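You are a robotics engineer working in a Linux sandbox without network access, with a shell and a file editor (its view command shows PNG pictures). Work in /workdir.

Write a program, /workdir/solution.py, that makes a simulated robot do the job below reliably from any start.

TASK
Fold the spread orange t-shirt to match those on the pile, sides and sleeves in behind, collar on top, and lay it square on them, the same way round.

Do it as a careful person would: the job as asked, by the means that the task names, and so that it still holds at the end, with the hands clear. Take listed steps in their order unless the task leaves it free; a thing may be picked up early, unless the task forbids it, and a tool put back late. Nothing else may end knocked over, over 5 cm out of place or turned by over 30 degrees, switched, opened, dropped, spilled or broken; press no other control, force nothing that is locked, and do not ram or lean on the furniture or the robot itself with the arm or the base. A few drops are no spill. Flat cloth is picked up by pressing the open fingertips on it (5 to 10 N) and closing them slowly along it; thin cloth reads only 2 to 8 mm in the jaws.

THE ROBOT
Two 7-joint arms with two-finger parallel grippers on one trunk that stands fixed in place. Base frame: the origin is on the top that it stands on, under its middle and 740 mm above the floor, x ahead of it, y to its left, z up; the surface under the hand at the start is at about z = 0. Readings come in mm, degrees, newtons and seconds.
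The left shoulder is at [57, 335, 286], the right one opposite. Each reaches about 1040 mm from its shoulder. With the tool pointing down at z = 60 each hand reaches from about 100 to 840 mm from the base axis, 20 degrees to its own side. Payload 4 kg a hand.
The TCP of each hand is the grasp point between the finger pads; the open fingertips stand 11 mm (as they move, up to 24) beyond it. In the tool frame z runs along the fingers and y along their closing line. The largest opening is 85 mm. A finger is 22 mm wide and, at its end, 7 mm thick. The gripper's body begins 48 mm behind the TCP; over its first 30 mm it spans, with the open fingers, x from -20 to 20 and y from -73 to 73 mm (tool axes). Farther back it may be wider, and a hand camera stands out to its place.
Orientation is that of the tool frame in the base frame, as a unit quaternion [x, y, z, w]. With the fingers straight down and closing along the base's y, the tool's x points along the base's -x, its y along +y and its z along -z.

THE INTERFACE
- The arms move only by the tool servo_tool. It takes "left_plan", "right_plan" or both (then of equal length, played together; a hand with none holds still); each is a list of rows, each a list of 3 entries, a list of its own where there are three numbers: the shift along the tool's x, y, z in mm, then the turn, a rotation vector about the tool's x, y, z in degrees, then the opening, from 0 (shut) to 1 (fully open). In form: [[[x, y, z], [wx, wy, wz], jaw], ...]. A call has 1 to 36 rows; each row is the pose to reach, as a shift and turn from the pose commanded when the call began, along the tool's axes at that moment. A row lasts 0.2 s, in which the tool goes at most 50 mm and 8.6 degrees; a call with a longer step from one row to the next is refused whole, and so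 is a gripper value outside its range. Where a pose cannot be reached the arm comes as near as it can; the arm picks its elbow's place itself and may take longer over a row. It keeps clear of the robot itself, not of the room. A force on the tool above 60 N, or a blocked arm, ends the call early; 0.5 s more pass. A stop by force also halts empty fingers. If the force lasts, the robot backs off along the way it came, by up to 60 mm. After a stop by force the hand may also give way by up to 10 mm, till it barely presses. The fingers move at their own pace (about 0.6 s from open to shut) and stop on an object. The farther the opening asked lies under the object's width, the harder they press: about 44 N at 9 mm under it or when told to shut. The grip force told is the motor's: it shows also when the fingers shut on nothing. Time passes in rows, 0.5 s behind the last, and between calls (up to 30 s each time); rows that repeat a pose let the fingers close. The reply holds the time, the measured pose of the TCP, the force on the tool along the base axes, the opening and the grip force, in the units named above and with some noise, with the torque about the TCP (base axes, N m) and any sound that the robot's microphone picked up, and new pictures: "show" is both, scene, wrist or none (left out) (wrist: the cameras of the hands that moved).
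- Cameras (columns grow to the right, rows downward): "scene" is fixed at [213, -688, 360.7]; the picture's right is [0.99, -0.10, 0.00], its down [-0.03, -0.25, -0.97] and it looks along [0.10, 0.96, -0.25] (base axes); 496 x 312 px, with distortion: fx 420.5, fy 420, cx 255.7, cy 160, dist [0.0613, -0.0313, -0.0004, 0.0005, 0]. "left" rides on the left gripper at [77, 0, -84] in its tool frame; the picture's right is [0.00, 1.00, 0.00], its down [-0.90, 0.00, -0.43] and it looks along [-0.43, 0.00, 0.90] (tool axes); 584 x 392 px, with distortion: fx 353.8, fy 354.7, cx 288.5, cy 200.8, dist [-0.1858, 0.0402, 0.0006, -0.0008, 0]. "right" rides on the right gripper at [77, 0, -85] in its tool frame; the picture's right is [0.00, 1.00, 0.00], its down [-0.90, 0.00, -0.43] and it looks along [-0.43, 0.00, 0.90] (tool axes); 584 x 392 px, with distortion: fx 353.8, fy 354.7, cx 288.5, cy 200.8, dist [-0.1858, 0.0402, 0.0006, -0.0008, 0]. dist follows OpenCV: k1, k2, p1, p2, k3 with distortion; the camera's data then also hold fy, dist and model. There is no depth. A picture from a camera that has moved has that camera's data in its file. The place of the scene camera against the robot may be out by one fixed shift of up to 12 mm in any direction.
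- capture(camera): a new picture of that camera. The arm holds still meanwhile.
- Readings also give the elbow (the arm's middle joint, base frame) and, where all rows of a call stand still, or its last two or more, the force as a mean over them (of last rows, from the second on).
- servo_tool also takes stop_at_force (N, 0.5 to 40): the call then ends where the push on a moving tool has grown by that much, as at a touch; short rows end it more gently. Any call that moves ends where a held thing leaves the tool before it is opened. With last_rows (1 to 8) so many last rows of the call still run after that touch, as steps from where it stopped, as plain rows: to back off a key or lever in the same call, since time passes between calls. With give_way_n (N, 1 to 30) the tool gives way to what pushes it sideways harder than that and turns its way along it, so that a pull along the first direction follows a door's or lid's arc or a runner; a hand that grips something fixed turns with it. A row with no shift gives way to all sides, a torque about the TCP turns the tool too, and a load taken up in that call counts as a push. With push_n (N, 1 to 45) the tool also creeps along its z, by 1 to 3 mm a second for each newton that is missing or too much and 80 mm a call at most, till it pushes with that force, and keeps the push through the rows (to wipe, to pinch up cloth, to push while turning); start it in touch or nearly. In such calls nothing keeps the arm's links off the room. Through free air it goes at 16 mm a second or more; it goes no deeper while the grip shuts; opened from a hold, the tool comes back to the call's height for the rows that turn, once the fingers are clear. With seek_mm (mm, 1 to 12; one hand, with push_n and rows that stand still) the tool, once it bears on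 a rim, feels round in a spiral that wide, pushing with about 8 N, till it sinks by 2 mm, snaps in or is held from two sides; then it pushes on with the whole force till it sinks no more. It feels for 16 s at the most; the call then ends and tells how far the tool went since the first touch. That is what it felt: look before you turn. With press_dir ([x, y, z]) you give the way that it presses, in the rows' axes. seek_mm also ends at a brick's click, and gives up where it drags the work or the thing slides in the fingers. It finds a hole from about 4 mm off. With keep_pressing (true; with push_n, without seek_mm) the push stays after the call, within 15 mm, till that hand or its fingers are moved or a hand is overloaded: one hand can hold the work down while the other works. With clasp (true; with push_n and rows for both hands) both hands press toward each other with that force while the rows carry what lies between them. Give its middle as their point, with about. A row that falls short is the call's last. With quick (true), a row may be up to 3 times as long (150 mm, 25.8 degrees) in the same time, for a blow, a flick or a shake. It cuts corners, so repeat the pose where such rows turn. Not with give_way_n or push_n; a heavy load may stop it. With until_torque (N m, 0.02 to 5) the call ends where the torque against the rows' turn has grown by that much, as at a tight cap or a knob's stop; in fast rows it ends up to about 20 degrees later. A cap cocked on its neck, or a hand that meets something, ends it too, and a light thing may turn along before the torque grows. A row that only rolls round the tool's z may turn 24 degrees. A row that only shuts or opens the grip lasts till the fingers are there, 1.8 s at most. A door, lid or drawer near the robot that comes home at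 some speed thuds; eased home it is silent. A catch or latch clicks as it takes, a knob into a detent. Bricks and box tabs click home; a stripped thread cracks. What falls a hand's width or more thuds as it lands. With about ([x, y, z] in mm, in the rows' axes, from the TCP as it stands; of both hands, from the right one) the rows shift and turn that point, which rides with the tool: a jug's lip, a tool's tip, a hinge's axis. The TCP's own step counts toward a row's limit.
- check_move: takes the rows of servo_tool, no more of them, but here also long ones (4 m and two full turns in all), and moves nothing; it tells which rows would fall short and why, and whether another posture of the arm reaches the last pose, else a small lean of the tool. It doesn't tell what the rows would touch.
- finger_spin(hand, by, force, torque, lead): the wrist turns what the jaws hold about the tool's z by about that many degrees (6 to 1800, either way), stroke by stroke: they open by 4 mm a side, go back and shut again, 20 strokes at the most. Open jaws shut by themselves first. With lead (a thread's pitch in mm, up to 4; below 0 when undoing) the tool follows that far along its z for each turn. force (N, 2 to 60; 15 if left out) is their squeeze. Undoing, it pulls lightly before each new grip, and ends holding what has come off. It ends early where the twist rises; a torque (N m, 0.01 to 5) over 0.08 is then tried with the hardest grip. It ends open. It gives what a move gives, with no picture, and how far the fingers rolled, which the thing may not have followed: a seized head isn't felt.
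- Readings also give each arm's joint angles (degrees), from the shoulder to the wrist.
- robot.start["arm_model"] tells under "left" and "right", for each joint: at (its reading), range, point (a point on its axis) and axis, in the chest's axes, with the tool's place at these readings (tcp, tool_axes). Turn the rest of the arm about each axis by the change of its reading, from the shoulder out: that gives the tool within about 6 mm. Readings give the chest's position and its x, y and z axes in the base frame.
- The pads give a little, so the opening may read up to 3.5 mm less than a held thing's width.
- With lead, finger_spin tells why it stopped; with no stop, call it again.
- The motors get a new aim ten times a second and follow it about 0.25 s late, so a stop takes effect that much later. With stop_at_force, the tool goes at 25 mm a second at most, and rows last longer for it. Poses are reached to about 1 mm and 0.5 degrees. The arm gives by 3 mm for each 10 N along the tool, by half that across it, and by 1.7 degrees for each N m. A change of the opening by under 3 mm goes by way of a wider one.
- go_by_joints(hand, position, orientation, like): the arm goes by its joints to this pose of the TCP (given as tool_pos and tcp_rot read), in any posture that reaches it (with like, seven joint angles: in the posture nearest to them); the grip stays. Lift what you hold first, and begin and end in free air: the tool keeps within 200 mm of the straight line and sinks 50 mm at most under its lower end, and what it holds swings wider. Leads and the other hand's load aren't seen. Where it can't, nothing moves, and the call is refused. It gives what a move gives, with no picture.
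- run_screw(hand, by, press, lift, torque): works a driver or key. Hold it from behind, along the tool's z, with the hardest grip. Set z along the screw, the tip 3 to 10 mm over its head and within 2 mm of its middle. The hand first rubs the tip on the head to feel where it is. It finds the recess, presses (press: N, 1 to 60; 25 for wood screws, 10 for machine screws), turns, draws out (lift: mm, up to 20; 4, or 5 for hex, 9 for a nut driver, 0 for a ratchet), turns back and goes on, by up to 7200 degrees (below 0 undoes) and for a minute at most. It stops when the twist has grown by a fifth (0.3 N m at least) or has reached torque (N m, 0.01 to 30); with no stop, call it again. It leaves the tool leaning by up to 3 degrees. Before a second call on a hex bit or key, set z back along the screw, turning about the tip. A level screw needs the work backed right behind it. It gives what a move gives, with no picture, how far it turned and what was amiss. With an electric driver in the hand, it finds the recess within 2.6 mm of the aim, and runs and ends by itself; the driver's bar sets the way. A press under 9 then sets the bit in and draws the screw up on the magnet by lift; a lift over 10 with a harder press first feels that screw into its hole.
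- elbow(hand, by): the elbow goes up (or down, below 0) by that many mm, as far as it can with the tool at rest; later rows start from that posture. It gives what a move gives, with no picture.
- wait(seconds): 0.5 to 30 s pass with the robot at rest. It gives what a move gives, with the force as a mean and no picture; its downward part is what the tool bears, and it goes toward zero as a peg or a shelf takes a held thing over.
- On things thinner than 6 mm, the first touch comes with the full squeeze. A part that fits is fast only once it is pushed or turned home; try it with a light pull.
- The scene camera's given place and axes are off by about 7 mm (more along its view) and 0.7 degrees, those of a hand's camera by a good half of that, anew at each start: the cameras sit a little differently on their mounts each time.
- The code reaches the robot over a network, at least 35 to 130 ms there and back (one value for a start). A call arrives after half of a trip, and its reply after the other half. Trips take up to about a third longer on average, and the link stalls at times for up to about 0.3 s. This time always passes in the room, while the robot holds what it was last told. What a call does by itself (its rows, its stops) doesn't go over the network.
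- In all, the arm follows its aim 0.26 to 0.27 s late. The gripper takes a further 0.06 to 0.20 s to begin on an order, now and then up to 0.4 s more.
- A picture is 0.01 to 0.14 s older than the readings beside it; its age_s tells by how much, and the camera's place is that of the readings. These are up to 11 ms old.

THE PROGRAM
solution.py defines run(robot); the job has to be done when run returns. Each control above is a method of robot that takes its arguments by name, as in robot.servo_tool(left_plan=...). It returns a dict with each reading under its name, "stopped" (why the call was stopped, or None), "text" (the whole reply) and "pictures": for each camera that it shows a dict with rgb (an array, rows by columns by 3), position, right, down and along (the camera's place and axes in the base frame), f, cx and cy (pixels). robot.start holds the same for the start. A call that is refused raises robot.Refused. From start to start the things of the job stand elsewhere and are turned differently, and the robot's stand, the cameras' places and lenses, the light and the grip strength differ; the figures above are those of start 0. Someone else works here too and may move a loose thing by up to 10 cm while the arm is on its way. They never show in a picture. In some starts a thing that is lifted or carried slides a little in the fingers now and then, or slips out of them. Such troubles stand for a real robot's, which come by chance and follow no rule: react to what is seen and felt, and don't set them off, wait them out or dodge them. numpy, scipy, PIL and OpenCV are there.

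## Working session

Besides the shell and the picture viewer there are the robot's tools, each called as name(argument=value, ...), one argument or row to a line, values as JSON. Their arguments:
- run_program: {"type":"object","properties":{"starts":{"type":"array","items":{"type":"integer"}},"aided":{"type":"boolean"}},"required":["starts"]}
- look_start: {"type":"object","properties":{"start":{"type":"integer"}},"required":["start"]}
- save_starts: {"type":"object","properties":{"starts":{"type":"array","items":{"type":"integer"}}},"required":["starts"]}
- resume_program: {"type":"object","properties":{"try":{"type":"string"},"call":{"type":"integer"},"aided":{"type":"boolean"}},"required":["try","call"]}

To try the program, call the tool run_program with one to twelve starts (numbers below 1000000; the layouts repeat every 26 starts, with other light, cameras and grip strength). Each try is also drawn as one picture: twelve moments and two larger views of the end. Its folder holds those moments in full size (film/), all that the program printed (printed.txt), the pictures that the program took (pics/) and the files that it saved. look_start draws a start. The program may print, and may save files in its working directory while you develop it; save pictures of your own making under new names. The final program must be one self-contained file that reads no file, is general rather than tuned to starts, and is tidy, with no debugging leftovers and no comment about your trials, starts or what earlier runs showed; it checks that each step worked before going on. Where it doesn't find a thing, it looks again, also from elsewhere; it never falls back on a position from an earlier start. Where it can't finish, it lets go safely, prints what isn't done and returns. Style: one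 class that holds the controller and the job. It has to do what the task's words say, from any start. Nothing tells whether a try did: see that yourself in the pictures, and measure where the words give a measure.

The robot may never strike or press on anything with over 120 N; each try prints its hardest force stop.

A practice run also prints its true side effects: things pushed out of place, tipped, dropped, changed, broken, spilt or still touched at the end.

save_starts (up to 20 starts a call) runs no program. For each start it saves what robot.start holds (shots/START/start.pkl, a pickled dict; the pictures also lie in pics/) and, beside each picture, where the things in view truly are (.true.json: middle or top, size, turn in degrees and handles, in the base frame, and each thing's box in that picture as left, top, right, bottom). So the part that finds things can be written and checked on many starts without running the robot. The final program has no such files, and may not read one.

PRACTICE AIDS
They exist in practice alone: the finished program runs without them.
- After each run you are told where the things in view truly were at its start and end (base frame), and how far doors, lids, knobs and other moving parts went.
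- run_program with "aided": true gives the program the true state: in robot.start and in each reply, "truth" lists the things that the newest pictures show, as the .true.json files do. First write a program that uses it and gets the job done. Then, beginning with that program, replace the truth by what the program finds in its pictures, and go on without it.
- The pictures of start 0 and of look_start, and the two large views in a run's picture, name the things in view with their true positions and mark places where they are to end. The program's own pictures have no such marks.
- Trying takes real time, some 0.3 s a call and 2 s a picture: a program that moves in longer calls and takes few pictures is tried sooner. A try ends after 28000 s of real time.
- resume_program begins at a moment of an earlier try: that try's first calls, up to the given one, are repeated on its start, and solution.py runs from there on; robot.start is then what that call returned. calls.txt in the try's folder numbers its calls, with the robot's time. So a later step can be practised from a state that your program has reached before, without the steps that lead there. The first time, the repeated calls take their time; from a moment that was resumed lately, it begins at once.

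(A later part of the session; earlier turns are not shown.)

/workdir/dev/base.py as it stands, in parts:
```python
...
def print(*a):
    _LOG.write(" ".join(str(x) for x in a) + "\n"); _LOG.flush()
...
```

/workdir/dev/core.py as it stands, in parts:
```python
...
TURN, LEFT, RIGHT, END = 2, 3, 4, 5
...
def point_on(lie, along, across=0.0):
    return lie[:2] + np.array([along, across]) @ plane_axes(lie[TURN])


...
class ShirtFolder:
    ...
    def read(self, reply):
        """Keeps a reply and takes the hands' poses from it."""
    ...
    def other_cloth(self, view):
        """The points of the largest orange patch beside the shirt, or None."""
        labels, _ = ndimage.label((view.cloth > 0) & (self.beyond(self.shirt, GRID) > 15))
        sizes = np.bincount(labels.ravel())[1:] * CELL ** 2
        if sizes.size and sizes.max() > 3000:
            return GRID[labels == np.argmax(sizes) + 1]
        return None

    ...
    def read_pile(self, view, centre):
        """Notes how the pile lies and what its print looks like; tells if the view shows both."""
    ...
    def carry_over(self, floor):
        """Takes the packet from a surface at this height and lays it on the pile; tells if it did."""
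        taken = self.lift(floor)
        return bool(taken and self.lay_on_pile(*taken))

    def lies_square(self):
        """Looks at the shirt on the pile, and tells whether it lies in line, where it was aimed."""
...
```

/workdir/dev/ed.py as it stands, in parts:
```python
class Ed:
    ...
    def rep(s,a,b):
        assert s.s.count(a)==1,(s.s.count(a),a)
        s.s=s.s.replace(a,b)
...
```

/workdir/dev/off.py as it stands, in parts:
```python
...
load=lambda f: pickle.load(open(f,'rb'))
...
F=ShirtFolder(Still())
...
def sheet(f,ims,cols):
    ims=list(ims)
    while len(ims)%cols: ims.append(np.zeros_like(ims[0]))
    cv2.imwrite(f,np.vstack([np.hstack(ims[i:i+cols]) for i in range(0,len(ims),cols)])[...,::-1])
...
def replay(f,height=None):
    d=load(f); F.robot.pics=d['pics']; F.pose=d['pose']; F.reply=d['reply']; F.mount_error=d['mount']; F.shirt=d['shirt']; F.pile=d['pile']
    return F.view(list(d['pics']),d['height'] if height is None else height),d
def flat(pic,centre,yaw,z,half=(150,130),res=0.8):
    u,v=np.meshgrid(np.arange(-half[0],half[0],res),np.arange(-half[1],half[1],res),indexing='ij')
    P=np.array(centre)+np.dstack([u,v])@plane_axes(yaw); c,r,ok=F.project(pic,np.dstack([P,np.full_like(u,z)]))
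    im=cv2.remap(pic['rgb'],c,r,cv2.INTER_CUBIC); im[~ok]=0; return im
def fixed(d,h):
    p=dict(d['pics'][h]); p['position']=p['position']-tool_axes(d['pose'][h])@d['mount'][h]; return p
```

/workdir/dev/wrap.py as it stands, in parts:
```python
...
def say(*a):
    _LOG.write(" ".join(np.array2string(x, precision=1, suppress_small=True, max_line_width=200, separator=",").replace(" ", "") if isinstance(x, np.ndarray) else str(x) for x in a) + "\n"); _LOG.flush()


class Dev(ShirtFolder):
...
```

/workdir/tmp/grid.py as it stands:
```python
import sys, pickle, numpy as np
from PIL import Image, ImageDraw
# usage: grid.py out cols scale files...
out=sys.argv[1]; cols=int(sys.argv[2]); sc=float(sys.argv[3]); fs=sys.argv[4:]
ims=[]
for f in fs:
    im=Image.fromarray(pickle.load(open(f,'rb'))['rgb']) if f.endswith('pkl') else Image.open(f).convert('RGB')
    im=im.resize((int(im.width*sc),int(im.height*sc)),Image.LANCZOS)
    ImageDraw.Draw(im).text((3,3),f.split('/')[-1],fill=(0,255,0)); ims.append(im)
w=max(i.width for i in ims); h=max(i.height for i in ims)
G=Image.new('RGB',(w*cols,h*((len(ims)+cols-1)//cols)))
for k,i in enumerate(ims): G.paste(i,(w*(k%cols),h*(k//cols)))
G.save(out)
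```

View /workdir/tmp/o.png

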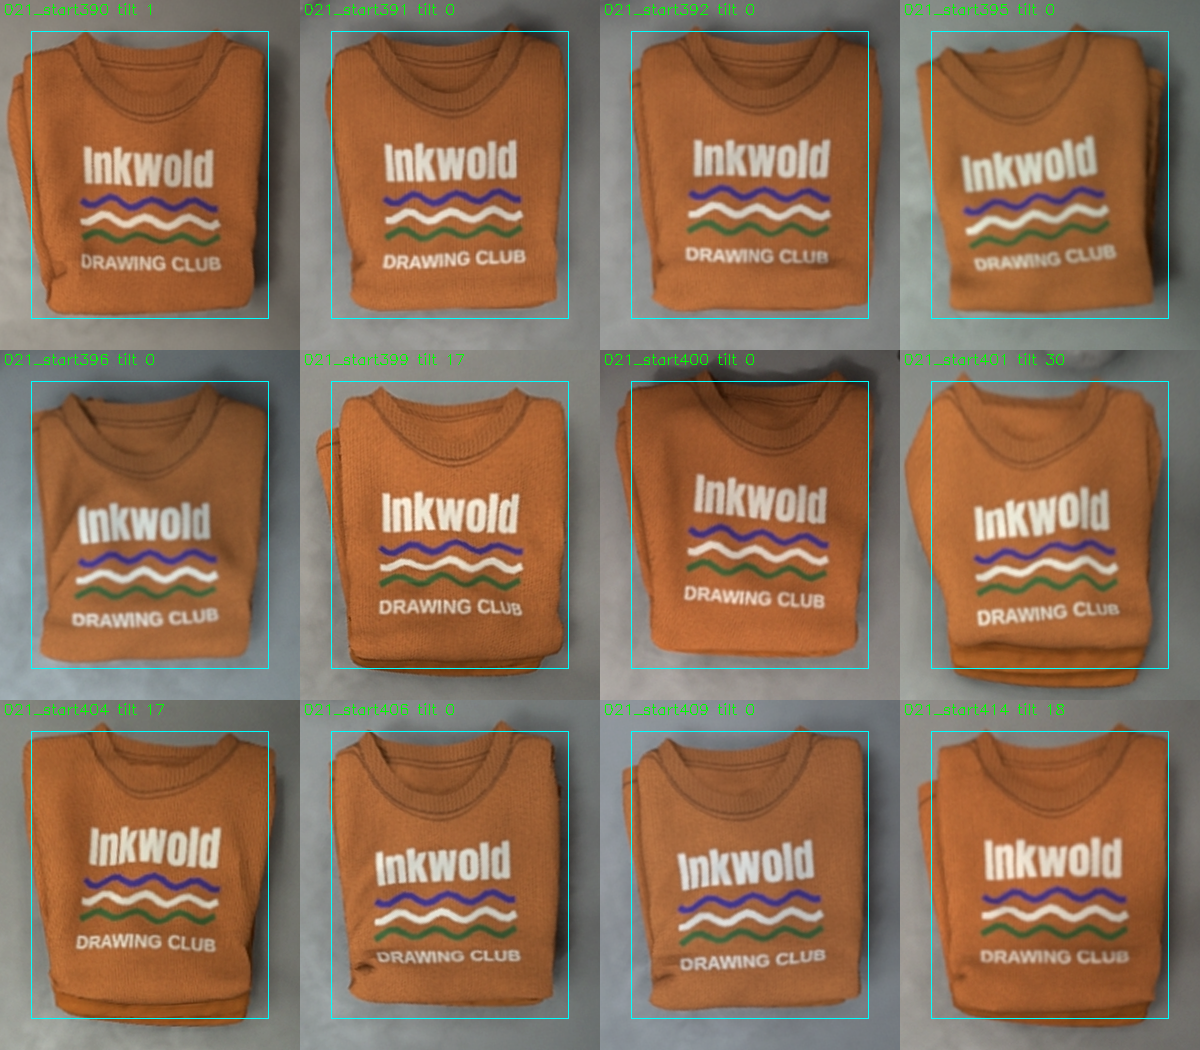

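```bash
cd /workdir; ls runs/021_start401 runs/021_start401/film runs/021_start401/pics | head -120; cat runs/021_start401/calls.txt | cut -c1-160 | sed -n 70,116p; cat dev/wrap.py
```

```text
runs/021_start401:
calls.txt
film
film.png
log.txt
pics
printed.txt
solution.py
v01.pkl
v02.pkl
v03.pkl
v04.pkl
v05.pkl
v06.pkl
v07.pkl
v08.pkl
v09.pkl
v10.pkl
v11.pkl
v12.pkl
v13.pkl
v14.pkl
v15.pkl

runs/021_start401/film:
00_0s.png
01_21s.png
02_38s.png
03_53s.png
04_73s.png
05_94s.png
06_116s.png
07_138s.png
08_165s.png
09_186s.png
10_223s.png
11_248s.png

runs/021_start401/pics:
000_left.json
000_left.png
000_right.json
000_right.png
000_scene.json
000_scene.png
004_left.json
004_left.png
005_right.json
005_right.png
009_left.json
009_left.png
010_right.json
010_right.png
013_left.json
013_left.png
014_right.json
014_right.png
031_left.json
031_left.png
032_right.json
032_right.png
035_right.json
035_right.png
036_left.json
036_left.png
052_left.json
052_left.png
053_right.json
053_right.png
057_left.json
057_left.png
058_right.json
058_right.png
076_left.json
076_left.png
079_left.json
079_left.png
093_left.json
093_left.png
097_left.json
097_left.png
098_right.json
098_right.png
115_left.json
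115_left.png
122_left.json
122_left.png
141_left.json
141_left.png
146_left.json
146_left.png
70 137.1 s servo_tool
71 138.1 s servo_tool
72 141.7 s servo_tool
73 141.8 s capture
74 147.3 s servo_tool
75 148.9 s servo_tool
76 148.9 s capture
77 149.2 s capture
78 150.6 s servo_tool
79 151.6 s servo_tool
80 153.3 s servo_tool
81 155.2 s servo_tool
82 157.2 s servo_tool
83 158.7 s servo_tool
84 159.7 s servo_tool
85 161.5 s servo_tool
86 163.3 s servo_tool
87 165.3 s servo_tool
88 170.9 s servo_tool
89 175.0 s servo_tool
90 179.6 s servo_tool
91 179.7 s capture
92 185.9 s servo_tool
93 186.9 s servo_tool
94 194.3 s servo_tool
95 198.9 s servo_tool
96 199.0 s capture
97 202.1 s go_by_joints
98 206.7 s servo_tool
99 207.9 s servo_tool
100 208.9 s servo_tool
101 210.7 s servo_tool
102 212.5 s servo_tool
103 215.0 s servo_tool
104 216.6 s servo_tool
105 217.6 s servo_tool
106 219.3 s servo_tool
107 221.2 s servo_tool
108 223.2 s servo_tool
109 228.8 s servo_tool
110 232.5 s servo_tool
111 234.9 s servo_tool
112 235.0 s capture
113 240.1 s servo_tool
114 243.1 s servo_tool
115 247.7 s servo_tool
116 247.8 s capture


# ---- development harness (not part of the final program)
import pickle, time
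_LOG = open("log.txt", "a")
def say(*a):
    _LOG.write(" ".join(np.array2string(x, precision=1, suppress_small=True, max_line_width=200, separator=",").replace(" ", "") if isinstance(x, np.ndarray) else str(x) for x in a) + "\n"); _LOG.flush()


class Dev(ShirtFolder):
    n = 0
    t0 = time.time()

    def state(self, hands):
        r = self.reply
        for h in hands:
            say("      ", h[0], self.pose[h][:6], "Fz", r[h + "_ft_force"][2], "w", r[h + "_gripper_width"], "gf", r[h + "_finger_force"], np.round(r[h + "_joint angles"]).astype(int))

    def play(self, paths, *a, **k):
        rows = super().play(paths, *a, **k)
        gap = self.gaps(rows)[-1]
        odd = [l for l in self.reply["text"].split("\n") if "reach" in l or "sound" in l or "heard" in l]
        say(f"   play t={self.reply['t']} rows={len(next(iter(rows.values())))} gap={gap:.0f}", "push" if k else "", "STOP " + self.reply["stopped"] if self.reply["stopped"] else "", "ODD " + str(odd) if odd else "")
        self.state(paths)
        return rows

    def straighten(self):
        t = self.reply["t"]; before = [np.round(self.reply[h + "_joint angles"]).astype(int) for h in SIDE]
        super().straighten()
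        if self.reply["t"] != t:
            say("STRAIGHTEN", round(self.reply["t"] - t, 1), *before, "->", *[np.round(self.reply[h + "_joint angles"]).astype(int) for h in SIDE])

    def view(self, hands, height):
        capture, pics = self.robot.capture, {}
        class Tap:
            def capture(_, camera):
                r = capture(camera=camera); pics[camera] = r["pictures"][camera]
                return r
        robot, self.robot = self.robot, Tap()
        try:
            v = super().view(hands, height)
        finally:
            self.robot = robot
        self.n += 1
        pickle.dump(dict(pics=pics, pose=dict(self.pose), reply={k: x for k, x in self.reply.items() if k != "pictures"}, height=height, shirt=self.shirt, pile=self.pile, mount=dict(self.mount_error)), open(f"v{self.n:02d}.pkl", "wb"))
        say(f"VIEW {self.n} t={self.reply['t']} real={time.time() - self.t0:.0f}", list(hands), height)
        return v

    def strays(self, view, lie, margin):
        r = super().strays(view, lie, margin); say("STRAY", margin, len(r) * 4)
        return r


def _trace(name, show=lambda r: r):
    def method(self, *a, **k):
        r = getattr(ShirtFolder, name)(self, *a, **k)
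        say(name.upper(), "->", show(r))
        return r
    setattr(Dev, name, method)

for _n in ("find_outline", "find_print", "unmoved", "pinch", "tuck", "lies_square", "survey", "read_pile", "put_back", "fold", "slide", "lay_on_pile"):
    _trace(_n)


def run(robot):
    d = Dev(robot)
    try:
        d.run()
    finally:
        say("END t", d.reply["t"], "real", round(time.time() - d.t0), "shirt", d.shirt, "pile", d.pile, None if d.pile is None else middle_of(d.pile), "mount", *d.mount_error.values())


def _clear(self, edge, outward):
    r = ShirtFolder.clear_of_pile(self, edge, outward)
    if np.linalg.norm(r - edge) > 0: say("DEEPER", round(np.linalg.norm(r - edge), 1))
    return r
Dev.clear_of_pile = _clear
```

```bash
cd /workdir; python3 tmp/grid.py tmp/o.png 3 0.9 runs/021_start401/pics/115_left.png runs/021_start401/pics/122_left.png runs/021_start401/pics/141_left.png runs/021_start401/film/08_165s.png runs/021_start401/film/09_186s.png runs/021_start401/film/10_223s.png; sed -n '/VIEW 11/,/VIEW 13/p' runs/021_start401/log.txt | cut -c1-200
```

```text
VIEW 11 t=148.9 real=1088 ['left', 'right'] 12.0
STRAY 12.0 0
UNMOVED -> True
   play t=150.6 rows=3 gap=4   
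       l [370.2,96.9,67.4,264.6,7.8,0.] Fz -0.3 w 42.5 gf 0.1 [60,31,27,124,-25,23,-100]
       r [356.6,-56.3,71.2,-95.5,6.2,27.9] Fz -0.3 w 42.1 gf 0.1 [4,35,-32,135,20,-7,38]
   play t=151.6 rows=2 gap=2   
       l [365.6,97.4,43.6,264.1,8.4,-0.1] Fz 0.2 w 42.5 gf 0.1 [58,34,23,126,-28,17,-97]
   play t=153.3 rows=6 gap=17 push  
       l [366.1,97.3,26.7,264.2,8.4,-0.1] Fz 4.0 w 42.7 gf 0.2 [55,36,20,126,-29,14,-96]
   play t=155.2 rows=6 gap=1 push  
       l [366.1,96.9,25.5,264.2,8.6,-0.1] Fz 8.5 w 43.2 gf 1.0 [55,36,19,126,-29,14,-96]
   play t=157.2 rows=7 gap=5 push  
       l [381.5,95.2,30.1,264.4,8.5,-0.2] Fz 8.8 w 11.5 gf 4.6 [55,36,21,124,-29,16,-96]
   play t=158.7 rows=1 gap=1   
       l [382.5,95.3,30.,264.5,8.8,-0.4] Fz 9.6 w 8.0 gf 18.0 [54,36,20,124,-29,16,-95]
PINCH -> True
   play t=159.7 rows=2 gap=2   
       r [353.,-53.2,44.5,-95.6,6.1,28.4] Fz -0.3 w 42.1 gf 0.1 [9,39,-26,137,20,-14,40]
   play t=161.5 rows=6 gap=16 push  
       r [353.8,-52.8,28.3,-95.6,6.1,28.4] Fz 0.9 w 42.1 gf 0.2 [11,42,-23,137,19,-18,41]
   play t=163.3 rows=6 gap=1 push  
       r [354.,-53.,27.1,-95.6,6.,28.6] Fz 8.3 w 42.1 gf 0.8 [10,42,-23,137,20,-18,41]
   play t=165.3 rows=7 gap=3 push  
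       r [366.5,-54.9,27.4,-95.3,5.9,28.3] Fz 6.2 w 10.7 gf 2.1 [8,43,-25,135,21,-15,41]
   play t=170.9 rows=1 gap=1   
       r [367.1,-55.2,27.,-95.7,6.1,28.4] Fz 5.4 w 3.3 gf 5.5 [8,43,-24,135,21,-16,41]
PINCH -> True
   play t=175.0 rows=17 gap=6   
       l [546.9,77.5,272.7,264.2,-0.5,0.5] Fz 0.0 w 7.4 gf 15.6 [43,36,31,65,-18,84,-99]
       r [531.2,-71.7,279.,-95.2,0.1,39.8] Fz -1.2 w 2.4 gf 3.1 [-33,50,-79,92,22,50,46]
   play t=179.6 rows=20 gap=4   
       l [198.7,383.1,279.9,281.2,0.,0.2] Fz -0.6 w 7.4 gf 15.3 [34,-29,29,128,14,77,-112]
       r [232.5,231.2,277.7,-78.8,-0.5,40.] Fz -1.6 w 2.1 gf 28.2 [20,36,-64,98,23,29,16]
VIEW 12 t=179.6 real=1631 ['left'] 42.0
FIND_PRINT -> [189.4,311.3,11.3,90.,90.,212.]
   play t=186.9 rows=23 gap=3   
       l [361.8,416.1,76.9,281.3,-25.9,0.] Fz 0.7 w 7.2 gf 15.1 [2,41,25,106,-14,63,-71]
       r [390.6,265.4,81.3,-78.8,-25.5,39.9] Fz -0.4 w 2.3 gf 28.1 [19,78,-65,61,20,53,39]
   play t=194.3 rows=9 gap=2   
       l [373.9,419.2,173.1,281.,-26.,-0.5] Fz -1.1 w 30.2 gf 0.1 [4,32,28,98,-10,78,-73]
       r [403.,249.1,171.3,-78.9,-25.5,40.] Fz -0.4 w 29.5 gf 0.0 [17,72,-68,59,19,61,36]
LAY_ON_PILE -> True
   play t=198.9 rows=20 gap=4   
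       l [428.3,332.9,351.6,180.3,-0.5,-5.2] Fz 0.2 w 84.8 gf 0.1 [7,11,9,86,-1,88,2]
       r [433.1,-341.9,329.8,-129.7,-0.2,-0.2] Fz 0.0 w 85.3 gf 0.0 [-52,21,-69,91,19,82,32]
VIEW 13 t=198.9 real=1794 ['left'] 62.0
```

View /workdir/tmp/o.png

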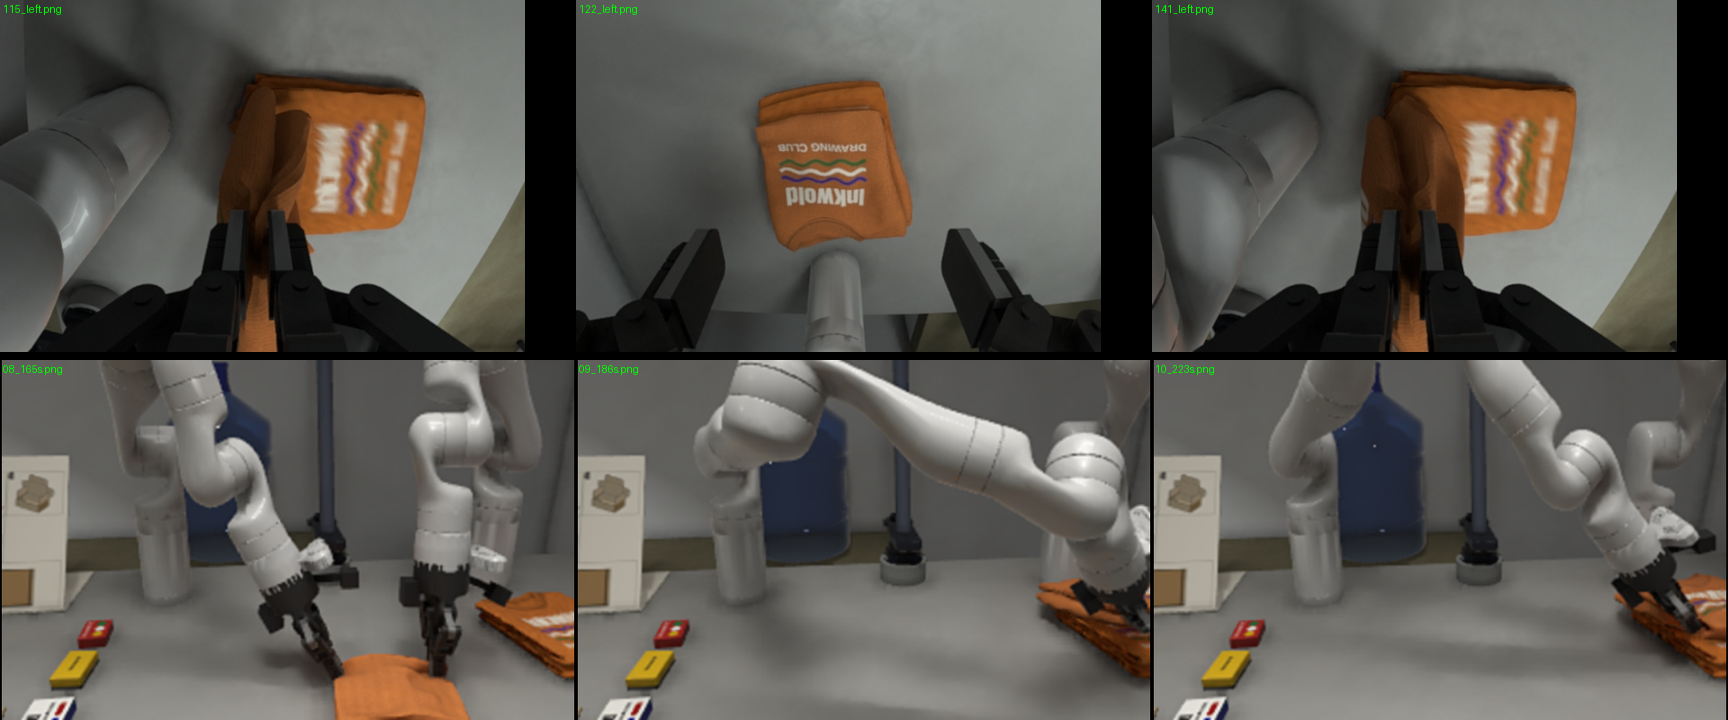

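```bash
cd /workdir; cat > tmp/widths.py <<'E'
import glob,re,sys,numpy as np
for r in sorted(glob.glob('runs/01[68]_*')+glob.glob('runs/021_*')):
    try: L=open(r+'/log.txt').read().split('\n')
    except: continue
    idx=[i for i,l in enumerate(L) if l.startswith('LAY_ON_PILE')]
    for i in idx:
        j=max(k for k in range(i) if L[k].startswith('VIEW'))
        ws=[l for l in L[j-2:j]]
        w=[re.search(r' w ([\d.]+) gf ([\d.]+)',x).groups() for x in ws]
        pile=np.array(eval(re.search(r'\[.*\]',L[j+1]).group().replace('.,',',').replace('.]',']'))) if '[' in L[j+1] else None
        k=[m for m in range(i,len(L)) if L[m].startswith('FIND_PRINT')]
        if not k or pile is None or '[' not in L[k[0]]: continue
        top=np.array(eval(re.search(r'\[.*\]',L[k[0]]).group()))
        h=lambda a:np.array([np.cos(np.radians(a)),np.sin(np.radians(a))])
        d=(top[:2]+106*h(top[2]))-(pile[:2]+106*h(pile[2]))
        print(r[5:],w,'along %.0f across %.0f turn %.0f'%(d@h(pile[2]),d@h(pile[2]+90),top[2]-pile[2]))
E
python3 tmp/widths.py
```

```text
016_start365 [('7.3', '18.5'), ('6.4', '17.4')] along -12 across 4 turn -2
016_start366 [('6.7', '25.9'), ('7.6', '30.7')] along 6 across -0 turn 0
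016_start367 [('7.0', '16.3'), ('6.5', '15.6')] along -8 across 5 turn -2
016_start368 [('6.4', '20.0'), ('5.1', '39.9')] along -6 across 8 turn -2
016_start369 [('7.1', '20.1'), ('4.8', '38.6')] along -8 across 6 turn -5
016_start370 [('7.3', '30.6'), ('6.3', '34.1')] along 2 across 2 turn 3
016_start371 [('6.5', '17.4'), ('5.3', '31.4')] along -10 across -7 turn 2
016_start372 [('7.1', '10.5'), ('5.4', '19.1')] along -16 across 7 turn -4
016_start373 [('6.3', '28.2'), ('6.0', '26.4')] along -11 across 9 turn -6
016_start374 [('7.2', '19.9'), ('6.0', '21.5')] along -2 across 2 turn 3
016_start375 [('6.9', '27.8'), ('4.7', '42.3')] along -13 across 10 turn -3
016_start376 [('7.2', '17.7'), ('4.5', '30.0')] along -5 across 11 turn -4
018_start122 [('7.9', '12.4'), ('7.5', '14.2')] along -1 across -3 turn 3
018_start148 [('7.4', '24.0'), ('6.3', '19.8')] along -7 across 2 turn 0
018_start39 [('6.8', '20.4'), ('6.6', '27.3')] along 1 across -7 turn 4
018_start43 [('7.3', '32.4'), ('6.3', '26.3')] along -6 across 5 turn 2
018_start44 [('6.8', '17.8'), ('6.4', '15.2')] along -16 across -0 turn 3
018_start45 [('7.3', '13.0'), ('7.2', '17.9')] along -6 across -1 turn 2
018_start50 [('5.9', '22.2'), ('4.2', '42.8')] along -29 across 11 turn -6
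018_start69 [('7.3', '23.0'), ('4.1', '24.8')] along -19 across 0 turn -3
018_start70 [('6.9', '15.4'), ('6.4', '8.4')] along -9 across -1 turn -1
018_start71 [('6.8', '25.5'), ('6.6', '20.5')] along -5 across 0 turn 4
018_start76 [('7.1', '19.1'), ('4.8', '32.6')] along -8 across 8 turn -2
018_start96 [('7.0', '13.5'), ('4.8', '32.8')] along -16 across -6 turn 3
021_start390 [('7.1', '11.3'), ('4.8', '20.8')] along -6 across -1 turn -2
021_start391 [('7.2', '14.9'), ('5.5', '36.8')] along -10 across 1 turn 2
021_start392 [('7.1', '18.0'), ('5.9', '20.4')] along -16 across 9 turn -2
021_start395 [('7.2', '15.5'), ('6.5', '16.5')] along -8 across -16 turn 8
021_start396 [('7.7', '14.9'), ('7.7', '15.2')] along -1 across -6 turn 0
021_start399 [('7.1', '22.9'), ('6.7', '15.9')] along -13 across 1 turn -2
021_start400 [('7.2', '19.7'), ('4.6', '21.6')] along -19 across 11 turn -4
021_start401 [('7.4', '15.3'), ('2.1', '28.2')] along -26 across 21 turn -12
021_start401 [('6.8', '23.4'), ('2.9', '7.4')] along -7 across -6 turn 4
021_start404 [('6.4', '13.7'), ('3.6', '21.1')] along -22 across 2 turn -2
021_start406 [('7.3', '15.5'), ('7.7', '14.8')] along -7 across -5 turn 2
021_start409 [('7.2', '21.8'), ('6.7', '14.0')] along -7 across -3 turn 2
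021_start414 [('6.5', '17.7'), ('5.0', '34.2')] along -13 across 5 turn 1
```

```bash
cd /workdir; cat dev/off.py; cat dev/lay.py; cat dev/mklay.py; cat dev/ed.py
```

```text
"""offline helpers: run the program's perception on saved pictures"""
import sys, pickle, glob, time, os, json
sys.path.insert(0,'/workdir/dev')
import numpy as np, cv2
G={}; exec(open('/workdir/dev/core.py').read(),G); globals().update({k:v for k,v in G.items() if not k.startswith('__')})
load=lambda f: pickle.load(open(f,'rb'))
class Still:
    class Refused(Exception): pass
    def __init__(s): s.start=load('/workdir/shots/1/start.pkl'); s.pics={}
    def capture(s,camera): return {'pictures':s.pics}
F=ShirtFolder(Still())
def pose_of(pic):
    y=np.array(pic['right']); d=np.array(pic['down']); a=np.array(pic['along'])
    x=-0.902*d-0.431*a; z=-0.431*d+0.902*a
    R=np.c_[x,y,z]; e=Rotation.from_matrix(R@DOWN).as_euler('ZXY',degrees=True)
    return np.r_[np.array(pic['position'])-R@CAMERA,e,1.]
def view_of(pics,z,width=85):
    F.robot.pics=pics; F.reply=dict(F.reply)
    for h in SIDE:
        F.pose[h]=pose_of(pics[h]) if h in pics else F.resting(h); F.reply[h+'_gripper_width']=width
    return F.view(list(pics),z)
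def draw(view,lies=(),box=(80,720,-350,680),label=''):
    im=np.zeros(view.cloth.shape+(3,),np.uint8); im[view.cloth>0]=(230,130,50); im[view.cloth<0]=(110,110,110); im[view.printed]=(255,220,200)
    for lie,c in zip(lies,((0,255,255),(0,255,0),(255,0,255))):
        if lie is not None: im[np.abs(F.beyond(lie,GRID))<1.2]=c
    im=im[box[0]//2:box[1]//2,(box[2]+760)//2:(box[3]+760)//2].copy()
    cv2.putText(im,label,(3,12),0,0.42,(0,255,0)); return im
def sheet(f,ims,cols):
    ims=list(ims)
    while len(ims)%cols: ims.append(np.zeros_like(ims[0]))
    cv2.imwrite(f,np.vstack([np.hstack(ims[i:i+cols]) for i in range(0,len(ims),cols)])[...,::-1])
np.set_printoptions(precision=1,suppress=True,linewidth=170)
def replay(f,height=None):
    d=load(f); F.robot.pics=d['pics']; F.pose=d['pose']; F.reply=d['reply']; F.mount_error=d['mount']; F.shirt=d['shirt']; F.pile=d['pile']
    return F.view(list(d['pics']),d['height'] if height is None else height),d
def flat(pic,centre,yaw,z,half=(150,130),res=0.8):
    u,v=np.meshgrid(np.arange(-half[0],half[0],res),np.arange(-half[1],half[1],res),indexing='ij')
    P=np.array(centre)+np.dstack([u,v])@plane_axes(yaw); c,r,ok=F.project(pic,np.dstack([P,np.full_like(u,z)]))
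    im=cv2.remap(pic['rgb'],c,r,cv2.INTER_CUBIC); im[~ok]=0; return im
def fixed(d,h):
    p=dict(d['pics'][h]); p['position']=p['position']-tool_axes(d['pose'][h])@d['mount'][h]; return p


# ---- lay-down experiments from a resumed moment (development only)
def run(robot):
    d = Dev(robot)
    for h in SIDE: d.pose[h][JAW] = 0.0
    d.holding = set(SIDE)
    pile = d.pile = np.r_[STATE["pile"], ON_PILE]; end = STATE["end"]; length = end - 32.5
    d.mount_error = {"left": np.array(STATE["mount"]), "right": np.zeros(3)}
    top = PILE_TOP + length + 25
    collar = (ON_PILE[2] - end) / 2 - 5
    down = [(point_on(pile, collar + a), h, pile[TURN], r) for a, h, r in PATH(length, top)]
    cuts = list(CUTS) + [len(down)]
    for a, b in zip([0] + cuts, cuts):
        d.move_on(d.carry_paths(down[a:b]), 25.0)
        if CUTS: robot.capture(camera="left")
    d.let_go(SIDE, jaw=0.35)
    d.shirt = pile
    d.look_at(middle_of(pile), PILE_TOP + 20)
    # low look at the stack's right side
    pose = np.array([0, 0, 0, pile[TURN] + 270, 0, 48, 1.0])
    pose[:3] = np.r_[middle_of(pile), 45] - tool_axes(pose) @ (CAMERA + 330 * SIGHT)
    pose[Z] = max(pose[Z], 150)
    if SIDEVIEW:
        d.travel({"left": pose}); robot.capture(camera="left")
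import sys,glob,re,numpy as np
n,path=sys.argv[1],sys.argv[2]; cuts=sys.argv[3] if len(sys.argv)>3 else '()'
r=sorted(glob.glob(f'/workdir/runs/01[68]_start{n}'))[0]; L=open(r+'/log.txt').read().strip().split('\n')
g=[eval(x) for x in re.findall(r'\[[^\]]*\]',L[-1])]
end=eval([l for l in L if l.startswith('FIND_OUTLINE')][-1][16:])[5]
caps=[l.split()[0] for l in open(r+'/calls.txt') if 'capture' in l]
s=''.join(open('/workdir/dev/'+f).read() for f in('core.py','wrap.py','lay.py'))
s+=f"\nSTATE = {dict(pile=g[1][:3],end=end,mount=g[3])!r}\nCUTS = {cuts}\nSIDEVIEW = False\nPATH = lambda length, top: {path}\n"
open('/workdir/solution.py','w').write(s); print(r,'call',caps[-2],s[s.rindex('STATE'):])
class Ed:
    def __init__(s,f='/workdir/dev/core.py'): s.f=f; s.s=open(f).read()
    def __enter__(s): return s.rep
    def rep(s,a,b):
        assert s.s.count(a)==1,(s.s.count(a),a)
        s.s=s.s.replace(a,b)
    def __exit__(s,t,*a):
        if t is None: open(s.f,'w').write(s.s)
```

```bash
cd /workdir; cat > tmp/endview.py <<'E'
import sys,re; sys.path.insert(0,'/workdir/dev')
from off import *
ims=[]
for n in sys.argv[1:]:
    r='/workdir/runs/'+n
    L=open(r+'/log.txt').read().split('\n')
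    i=[i for i,l in enumerate(L) if l.startswith('LAY_ON_PILE')][0]
    vs=[int(l.split()[1]) for l in L[:i] if l.startswith('VIEW')]
    j=max(k for k in range(i) if L[k].startswith('VIEW'))
    w=[re.search(r' w ([\d.]+)',x).group(1) for x in L[j-2:j]]
    d=load(f'{r}/v{vs[-2]:02d}.pkl'); lie=d['shirt']
    d0=load(f'{r}/v{vs[-3]:02d}.pkl')
    row=[]
    for dd,h in((d0,'left'),(d,'right')):
        p=fixed(dd,h)
        im=flat(p,point_on(lie,lie[END]-45),lie[TURN],12,half=(70,120),res=0.8).copy()
        im=np.clip(im*(150/np.percentile(im,80)),0,255).astype('u1')
        for s in(1,-1): cv2.circle(im,(int((120+70*s)/.8),int((70+45)/.8)),3,(0,255,255),1)
        row.append(im)
    im=np.vstack(row); cv2.putText(im,f"{n} {w}",(3,14),0,.45,(0,255,0)); ims.append(im)
sheet('/workdir/tmp/o.png',ims,4)
E
python3 tmp/endview.py 021_start401 021_start404 018_start50 018_start69 021_start400 016_start376 021_start396 021_start406 018_start122 016_start366 021_start399 018_start45
```

```text
(no output)
```

View /workdir/tmp/o.png

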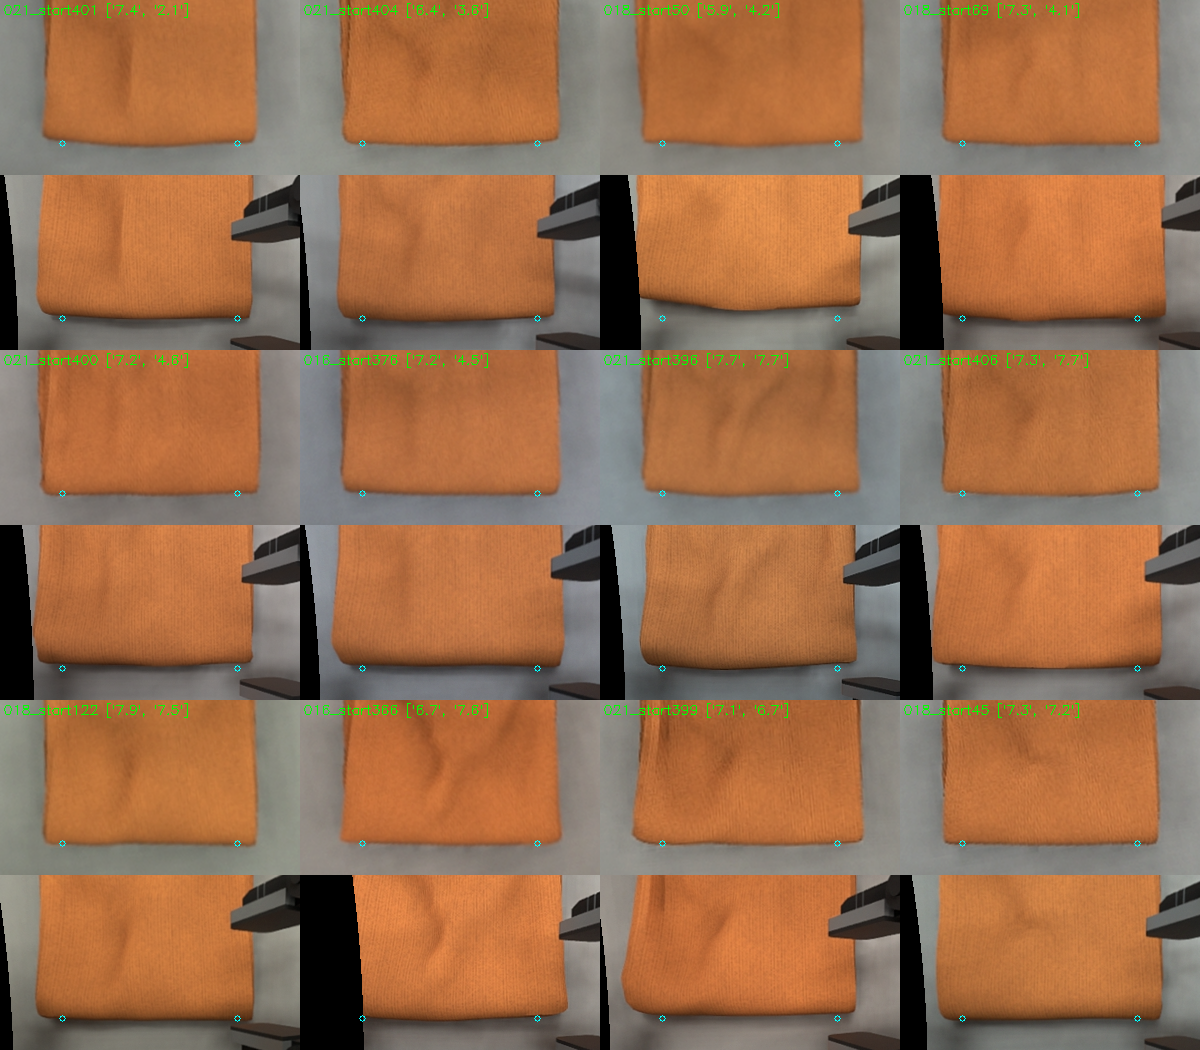

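```bash
cd /workdir; cat > tmp/pinchtab.py <<'E'
import glob,re,sys,numpy as np
rows=[]
for r in sorted(glob.glob('runs/01[68]_*')+glob.glob('runs/021_*')):
    try: L=open(r+'/log.txt').read().split('\n')
    except: continue
    idx=[i for i,l in enumerate(L) if l.startswith('LAY_ON_PILE')]
    if not idx: continue
    i=idx[0]
    k=max(k for k in range(i) if L[k].startswith('PINCH'))
    def P(l):
        p=np.array(eval(re.search(r'\[[^\]]*\]',l).group())); m=re.search(r'Fz ([-\d.]+) w ([\d.]+) gf ([\d.]+) (\[.*\])',l)
        return p,float(m.group(1)),float(m.group(2)),float(m.group(3)),eval(m.group(4))
    a,b,c=P(L[k-5]),P(L[k-3]),P(L[k-1])
    j=max(k for k in range(i) if L[k].startswith('VIEW'))
    w=P(L[j-1])[2]
    rows.append((w,f"{r[5:]:13} x {a[0][0]:.0f} y {a[0][1]:.0f} roll {a[0][4]:.0f} pitch {a[0][5]:.0f} z {a[0][2]:.1f}->{b[0][2]:.1f} Fz {a[1]:.1f} {b[1]:.1f} {c[1]:.1f} draw {np.linalg.norm(c[0][:2]-a[0][:2]):.1f} w {b[2]} {c[2]} {w} gf {b[3]} {c[3]} j6 {a[4][5]}"))
for w,s in sorted(rows): print(s)
E
python3 tmp/pinchtab.py
```

```text
021_start401  x 354 y -53 roll 6 pitch 29 z 27.1->27.4 Fz 8.3 6.2 5.4 draw 13.3 w 10.7 3.3 2.1 gf 2.1 5.5 j6 -18
021_start404  x 356 y -44 roll 6 pitch 28 z 27.3->27.7 Fz 8.1 7.4 6.8 draw 15.5 w 11.0 6.2 3.6 gf 2.6 16.8 j6 -18
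018_start69   x 349 y -42 roll 6 pitch 24 z 27.4->27.4 Fz 7.6 5.6 5.5 draw 15.2 w 11.4 4.3 4.1 gf 2.0 25.0 j6 -15
018_start50   x 342 y -39 roll 6 pitch 24 z 27.0->27.9 Fz 8.1 6.7 7.2 draw 15.2 w 11.7 4.2 4.2 gf 3.7 42.9 j6 -17
016_start376  x 351 y -42 roll 6 pitch 26 z 27.4->27.5 Fz 6.5 6.7 6.7 draw 14.2 w 9.6 5.5 4.5 gf 3.0 17.9 j6 -19
021_start400  x 349 y -46 roll 6 pitch 24 z 27.1->27.7 Fz 7.7 5.8 5.2 draw 15.2 w 11.8 7.2 4.6 gf 2.3 10.9 j6 -16
016_start375  x 354 y -51 roll 6 pitch 28 z 27.2->27.5 Fz 5.4 5.2 5.0 draw 15.3 w 10.7 5.7 4.7 gf 3.1 19.3 j6 -18
016_start369  x 351 y -47 roll 6 pitch 28 z 27.2->28.2 Fz 7.0 7.7 7.6 draw 15.5 w 11.5 4.8 4.8 gf 3.4 39.0 j6 -17
018_start76   x 350 y -38 roll 6 pitch 26 z 27.1->27.7 Fz 8.3 7.6 5.6 draw 15.3 w 11.7 5.2 4.8 gf 3.7 33.0 j6 -19
018_start96   x 359 y -51 roll 6 pitch 28 z 27.1->27.4 Fz 8.3 5.8 5.4 draw 15.3 w 11.4 4.8 4.8 gf 2.4 32.7 j6 -17
021_start390  x 358 y -52 roll 6 pitch 28 z 27.3->28.7 Fz 8.1 9.3 8.7 draw 14.9 w 12.1 6.9 4.8 gf 2.4 10.8 j6 -17
021_start414  x 342 y -42 roll 6 pitch 24 z 27.1->27.5 Fz 8.3 7.7 7.0 draw 14.1 w 11.7 6.3 5.0 gf 3.2 18.5 j6 -17
016_start368  x 349 y -38 roll 6 pitch 26 z 27.4->28.8 Fz 6.2 7.3 8.0 draw 15.5 w 10.2 5.9 5.1 gf 4.2 19.5 j6 -20
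016_start371  x 346 y -37 roll 6 pitch 26 z 27.1->28.5 Fz 9.9 8.9 6.7 draw 15.6 w 10.4 6.1 5.3 gf 3.2 17.8 j6 -18
016_start372  x 356 y -69 roll 6 pitch 26 z 27.0->27.6 Fz 6.5 5.7 6.7 draw 14.4 w 11.5 6.1 5.4 gf 2.6 19.9 j6 -14
021_start391  x 346 y -70 roll 6 pitch 20 z 27.1->28.6 Fz 7.9 7.4 8.3 draw 15.3 w 11.4 6.1 5.5 gf 3.3 21.6 j6 -15
021_start392  x 351 y -77 roll 6 pitch 20 z 27.1->28.5 Fz 8.4 7.2 7.5 draw 15.5 w 11.2 6.6 5.9 gf 3.0 22.3 j6 -13
016_start373  x 345 y -46 roll 6 pitch 24 z 27.1->27.8 Fz 7.3 7.4 5.5 draw 15.2 w 11.1 6.2 6.0 gf 3.8 27.6 j6 -16
016_start374  x 345 y -41 roll 6 pitch 24 z 27.0->27.5 Fz 8.1 7.3 7.3 draw 15.3 w 11.2 6.1 6.0 gf 3.3 24.0 j6 -17
016_start370  x 348 y -36 roll 6 pitch 26 z 27.1->28.0 Fz 6.9 6.7 6.2 draw 15.8 w 10.8 6.5 6.3 gf 4.8 36.7 j6 -18
018_start148  x 351 y -48 roll 6 pitch 28 z 27.0->27.8 Fz 5.4 7.4 7.0 draw 15.7 w 11.8 7.0 6.3 gf 2.3 22.8 j6 -16
018_start43   x 342 y -41 roll 6 pitch 24 z 27.3->27.5 Fz 8.3 6.8 5.2 draw 15.3 w 9.4 6.3 6.3 gf 3.6 26.4 j6 -16
016_start365  x 349 y -71 roll 6 pitch 20 z 27.0->29.1 Fz 6.8 9.0 9.0 draw 15.2 w 9.8 6.7 6.4 gf 4.6 19.2 j6 -12
018_start44   x 357 y -52 roll 6 pitch 28 z 27.1->27.4 Fz 7.9 7.9 4.6 draw 15.7 w 12.1 7.5 6.4 gf 3.9 16.9 j6 -17
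018_start70   x 356 y -47 roll 6 pitch 28 z 26.9->27.5 Fz 7.7 6.1 5.3 draw 14.2 w 11.8 7.4 6.4 gf 1.8 10.5 j6 -18
016_start367  x 354 y -46 roll 6 pitch 28 z 27.3->27.5 Fz 8.1 6.7 5.8 draw 15.2 w 10.4 6.5 6.5 gf 2.5 16.0 j6 -19
021_start395  x 356 y -50 roll 6 pitch 30 z 27.2->29.2 Fz 8.0 7.8 9.0 draw 16.2 w 11.2 7.4 6.5 gf 2.8 16.9 j6 -17
018_start39   x 356 y -46 roll 6 pitch 28 z 27.2->29.6 Fz 7.5 10.6 9.0 draw 16.1 w 11.5 7.8 6.6 gf 4.6 30.2 j6 -17
018_start71   x 347 y -41 roll 6 pitch 24 z 26.9->27.6 Fz 7.3 9.3 7.6 draw 15.2 w 10.8 7.3 6.6 gf 6.0 24.5 j6 -18
021_start399  x 356 y -52 roll 6 pitch 30 z 27.0->27.5 Fz 7.9 7.6 7.1 draw 15.3 w 11.2 6.9 6.7 gf 2.5 17.0 j6 -17
021_start409  x 351 y -47 roll 6 pitch 26 z 27.1->27.4 Fz 7.2 5.9 7.1 draw 15.2 w 10.2 7.5 6.7 gf 5.6 16.7 j6 -15
018_start45   x 354 y -40 roll 6 pitch 28 z 26.9->27.5 Fz 8.2 5.2 6.5 draw 16.0 w 9.4 8.2 7.2 gf 8.4 19.0 j6 -20
018_start122  x 361 y -49 roll 6 pitch 30 z 27.0->27.4 Fz 8.8 6.1 4.5 draw 15.1 w 12.1 7.8 7.5 gf 3.1 15.2 j6 -17
016_start366  x 353 y -71 roll 6 pitch 20 z 27.0->30.2 Fz 7.1 8.0 7.6 draw 14.7 w 10.2 7.6 7.6 gf 8.9 31.7 j6 -13
021_start396  x 352 y -40 roll 6 pitch 26 z 27.1->28.0 Fz 7.8 7.4 6.3 draw 16.1 w 12.5 9.2 7.7 gf 4.8 19.8 j6 -18
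021_start406  x 349 y -41 roll 6 pitch 26 z 27.2->27.8 Fz 8.1 7.7 7.2 draw 16.4 w 11.7 8.2 7.7 gf 3.2 15.7 j6 -17
```

```bash
cd /workdir; cat > dev/mklift.py <<'E'
"""dev build that goes on from the last look before the lift: mklift.py RUN"""
import sys,re; sys.path.insert(0,'/workdir/dev')
from off import *
r='/workdir/runs/'+sys.argv[1]; L=open(r+'/log.txt').read().split('\n')
i=[i for i,l in enumerate(L) if l.startswith('LAY_ON_PILE')][0]
vs=[int(l.split()[1]) for l in L[:i] if l.startswith('VIEW')]
k=[k for k,l in enumerate(L) if l.startswith('READ_PILE -> True')][0]
vp=[int(l.split()[1]) for l in L[:k] if l.startswith('VIEW')][-1]
v,d=replay(f'{r}/v{vp:02d}.pkl'); F.pile_side=1
assert F.read_pile(v,F.other_cloth(v).mean(axis=0))
pp=F.pile_print
d=load(f'{r}/v{vs[-2]:02d}.pkl')
n=sum(len(load(f'{r}/v{v:02d}.pkl')['pics']) for v in vs[:-2])
caps=[l.split()[0] for l in open(r+'/calls.txt') if 'capture' in l]
s=''.join(open('/workdir/dev/'+f).read() for f in('core.py','wrap.py'))
s+=f'''
def run(robot):
    d = Dev(robot)
    d.shirt = np.array({d['shirt'].tolist()}); d.pile = np.array({d['pile'].tolist()})
    d.mount_error = {{h: np.array(v) for h, v in { {h:v.tolist() for h,v in d['mount'].items()} }.items()}}
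    d.pile_print = np.array({np.round(pp.astype(float),3).tolist()}, np.float32)
    d.carry_over(0.0)
    d.lies_square()
    say("END", d.shirt, d.pile)
'''
open('/workdir/solution.py','w').write(s); print('call',caps[n-1],d['shirt'],d['pile'])
E
python3 - <<'E'
import sys; sys.path.insert(0,'/workdir/dev')
from ed import Ed
with Ed() as rep:
    rep("hand_yaw, 42.0, lean - 7 * outward, floor, thick=14.0)","hand_yaw, 42.0, 0.4 * lean - 7 * outward, floor, thick=14.0)")
E
python3 dev/mklift.py 021_start401; ls -d runs/021_start401
```

```text
call 73 [566.7   7.  174.4  84.3  84.3 220.6] [189.4 311.3  11.3  90.   90.  212. ]
runs/021_start401
```

resume_program(
  try="021_start401",
  call=73,
)

```text
start 401: the program ran to its end; ended at 190 s after 23 calls; force stops 0; side effects: none; picture: runs/022_start401/film.png
truly, at the start (base frame, mm): orange t-shirt middle [307.0, -64.0, 2.0]; marker pack middle [470.0, -425.0, 10.0], turned -180.0 degrees; mini eraser middle [320.0, -425.0, 10.0], turned 176.0 degrees; folded orange t-shirt middle [291.0, 332.0, 31.0], turned 102.0 degrees; brown mailer right inner wall middle [445.0, -521.0, 2.0], turned to 0.0 degrees (shut 90.0, open 0.0); folded orange t-shirt middle [289.0, 334.0, 10.0], turned 99.0 degrees; brown mailer right wall top middle [445.0, -555.0, 2.0], turned to 0.0 degrees (shut 90.0, open 0.0); magnet pack middle [215.0, -425.0, 9.0], turned -177.0 degrees; brown mailer right outer wall middle [445.0, -590.0, 2.0], turned to 0.0 degrees (shut 90.0, open 0.0)
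truly, at the end (base frame, mm): orange t-shirt middle [294.0, 333.0, 56.0]; marker pack middle [470.0, -425.0, 10.0], turned -180.0 degrees; folded orange t-shirt middle [291.0, 332.0, 31.0], turned 102.0 degrees; mini eraser middle [320.0, -425.0, 10.0], turned 176.0 degrees; folded orange t-shirt middle [289.0, 334.0, 10.0], turned 99.0 degrees; brown mailer right inner wall middle [445.0, -521.0, 2.0], turned to 0.0 degrees (shut 90.0, open 0.0); brown mailer right wall top middle [445.0, -555.0, 2.0], turned to 0.0 degrees (shut 90.0, open 0.0); magnet pack middle [215.0, -425.0, 9.0], turned -177.0 degrees; brown mailer right outer wall middle [445.0, -590.0, 2.0], turned to 0.0 degrees (shut 90.0, open 0.0); brown mailer right back ear middle [354.0, -597.0, 2.0], turned to 0.0 degrees (shut 90.0, open 0.0); brown mailer right front ear middle [537.0, -597.0, 2.0], turned to -0.0 degrees (shut 90.0, open 0.0)
truly, parts that move: brown mailer right inner wall turns from 90 (shut) to 0 (open) degrees: 0 at the start, 0 to 0 on the way, 0 at the end; brown mailer right wall top turns from 90 (shut) to 0 (open) degrees: 0 at the start, 0 to 0 on the way, 0 at the end; brown mailer right outer wall turns from 90 (shut) to 0 (open) degrees: 0 at the start, 0 to 0 on the way, 0 at the end; brown mailer right lid wing turns from 90 (shut) to 0 (open) degrees: 0 at the start, 0 to 0 on the way, 0 at the end; brown mailer right back ear turns from 90 (shut) to 0 (open) degrees: 0 at the start, 0 to 0 on the way, 0 at the end; brown mailer right front ear turns from 90 (shut) to 0 (open) degrees: -0 at the start, -0 to -0 on the way, -0 at the end; brown mailer lid turns from 90 (shut) to 0 (open) degrees: -0 at the start, -0 to -0 on the way, -0 at the end; brown mailer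 back wall turns from 90 (shut) to 0 (open) degrees: -0 at the start, -0 to -0 on the way, -0 at the end
```

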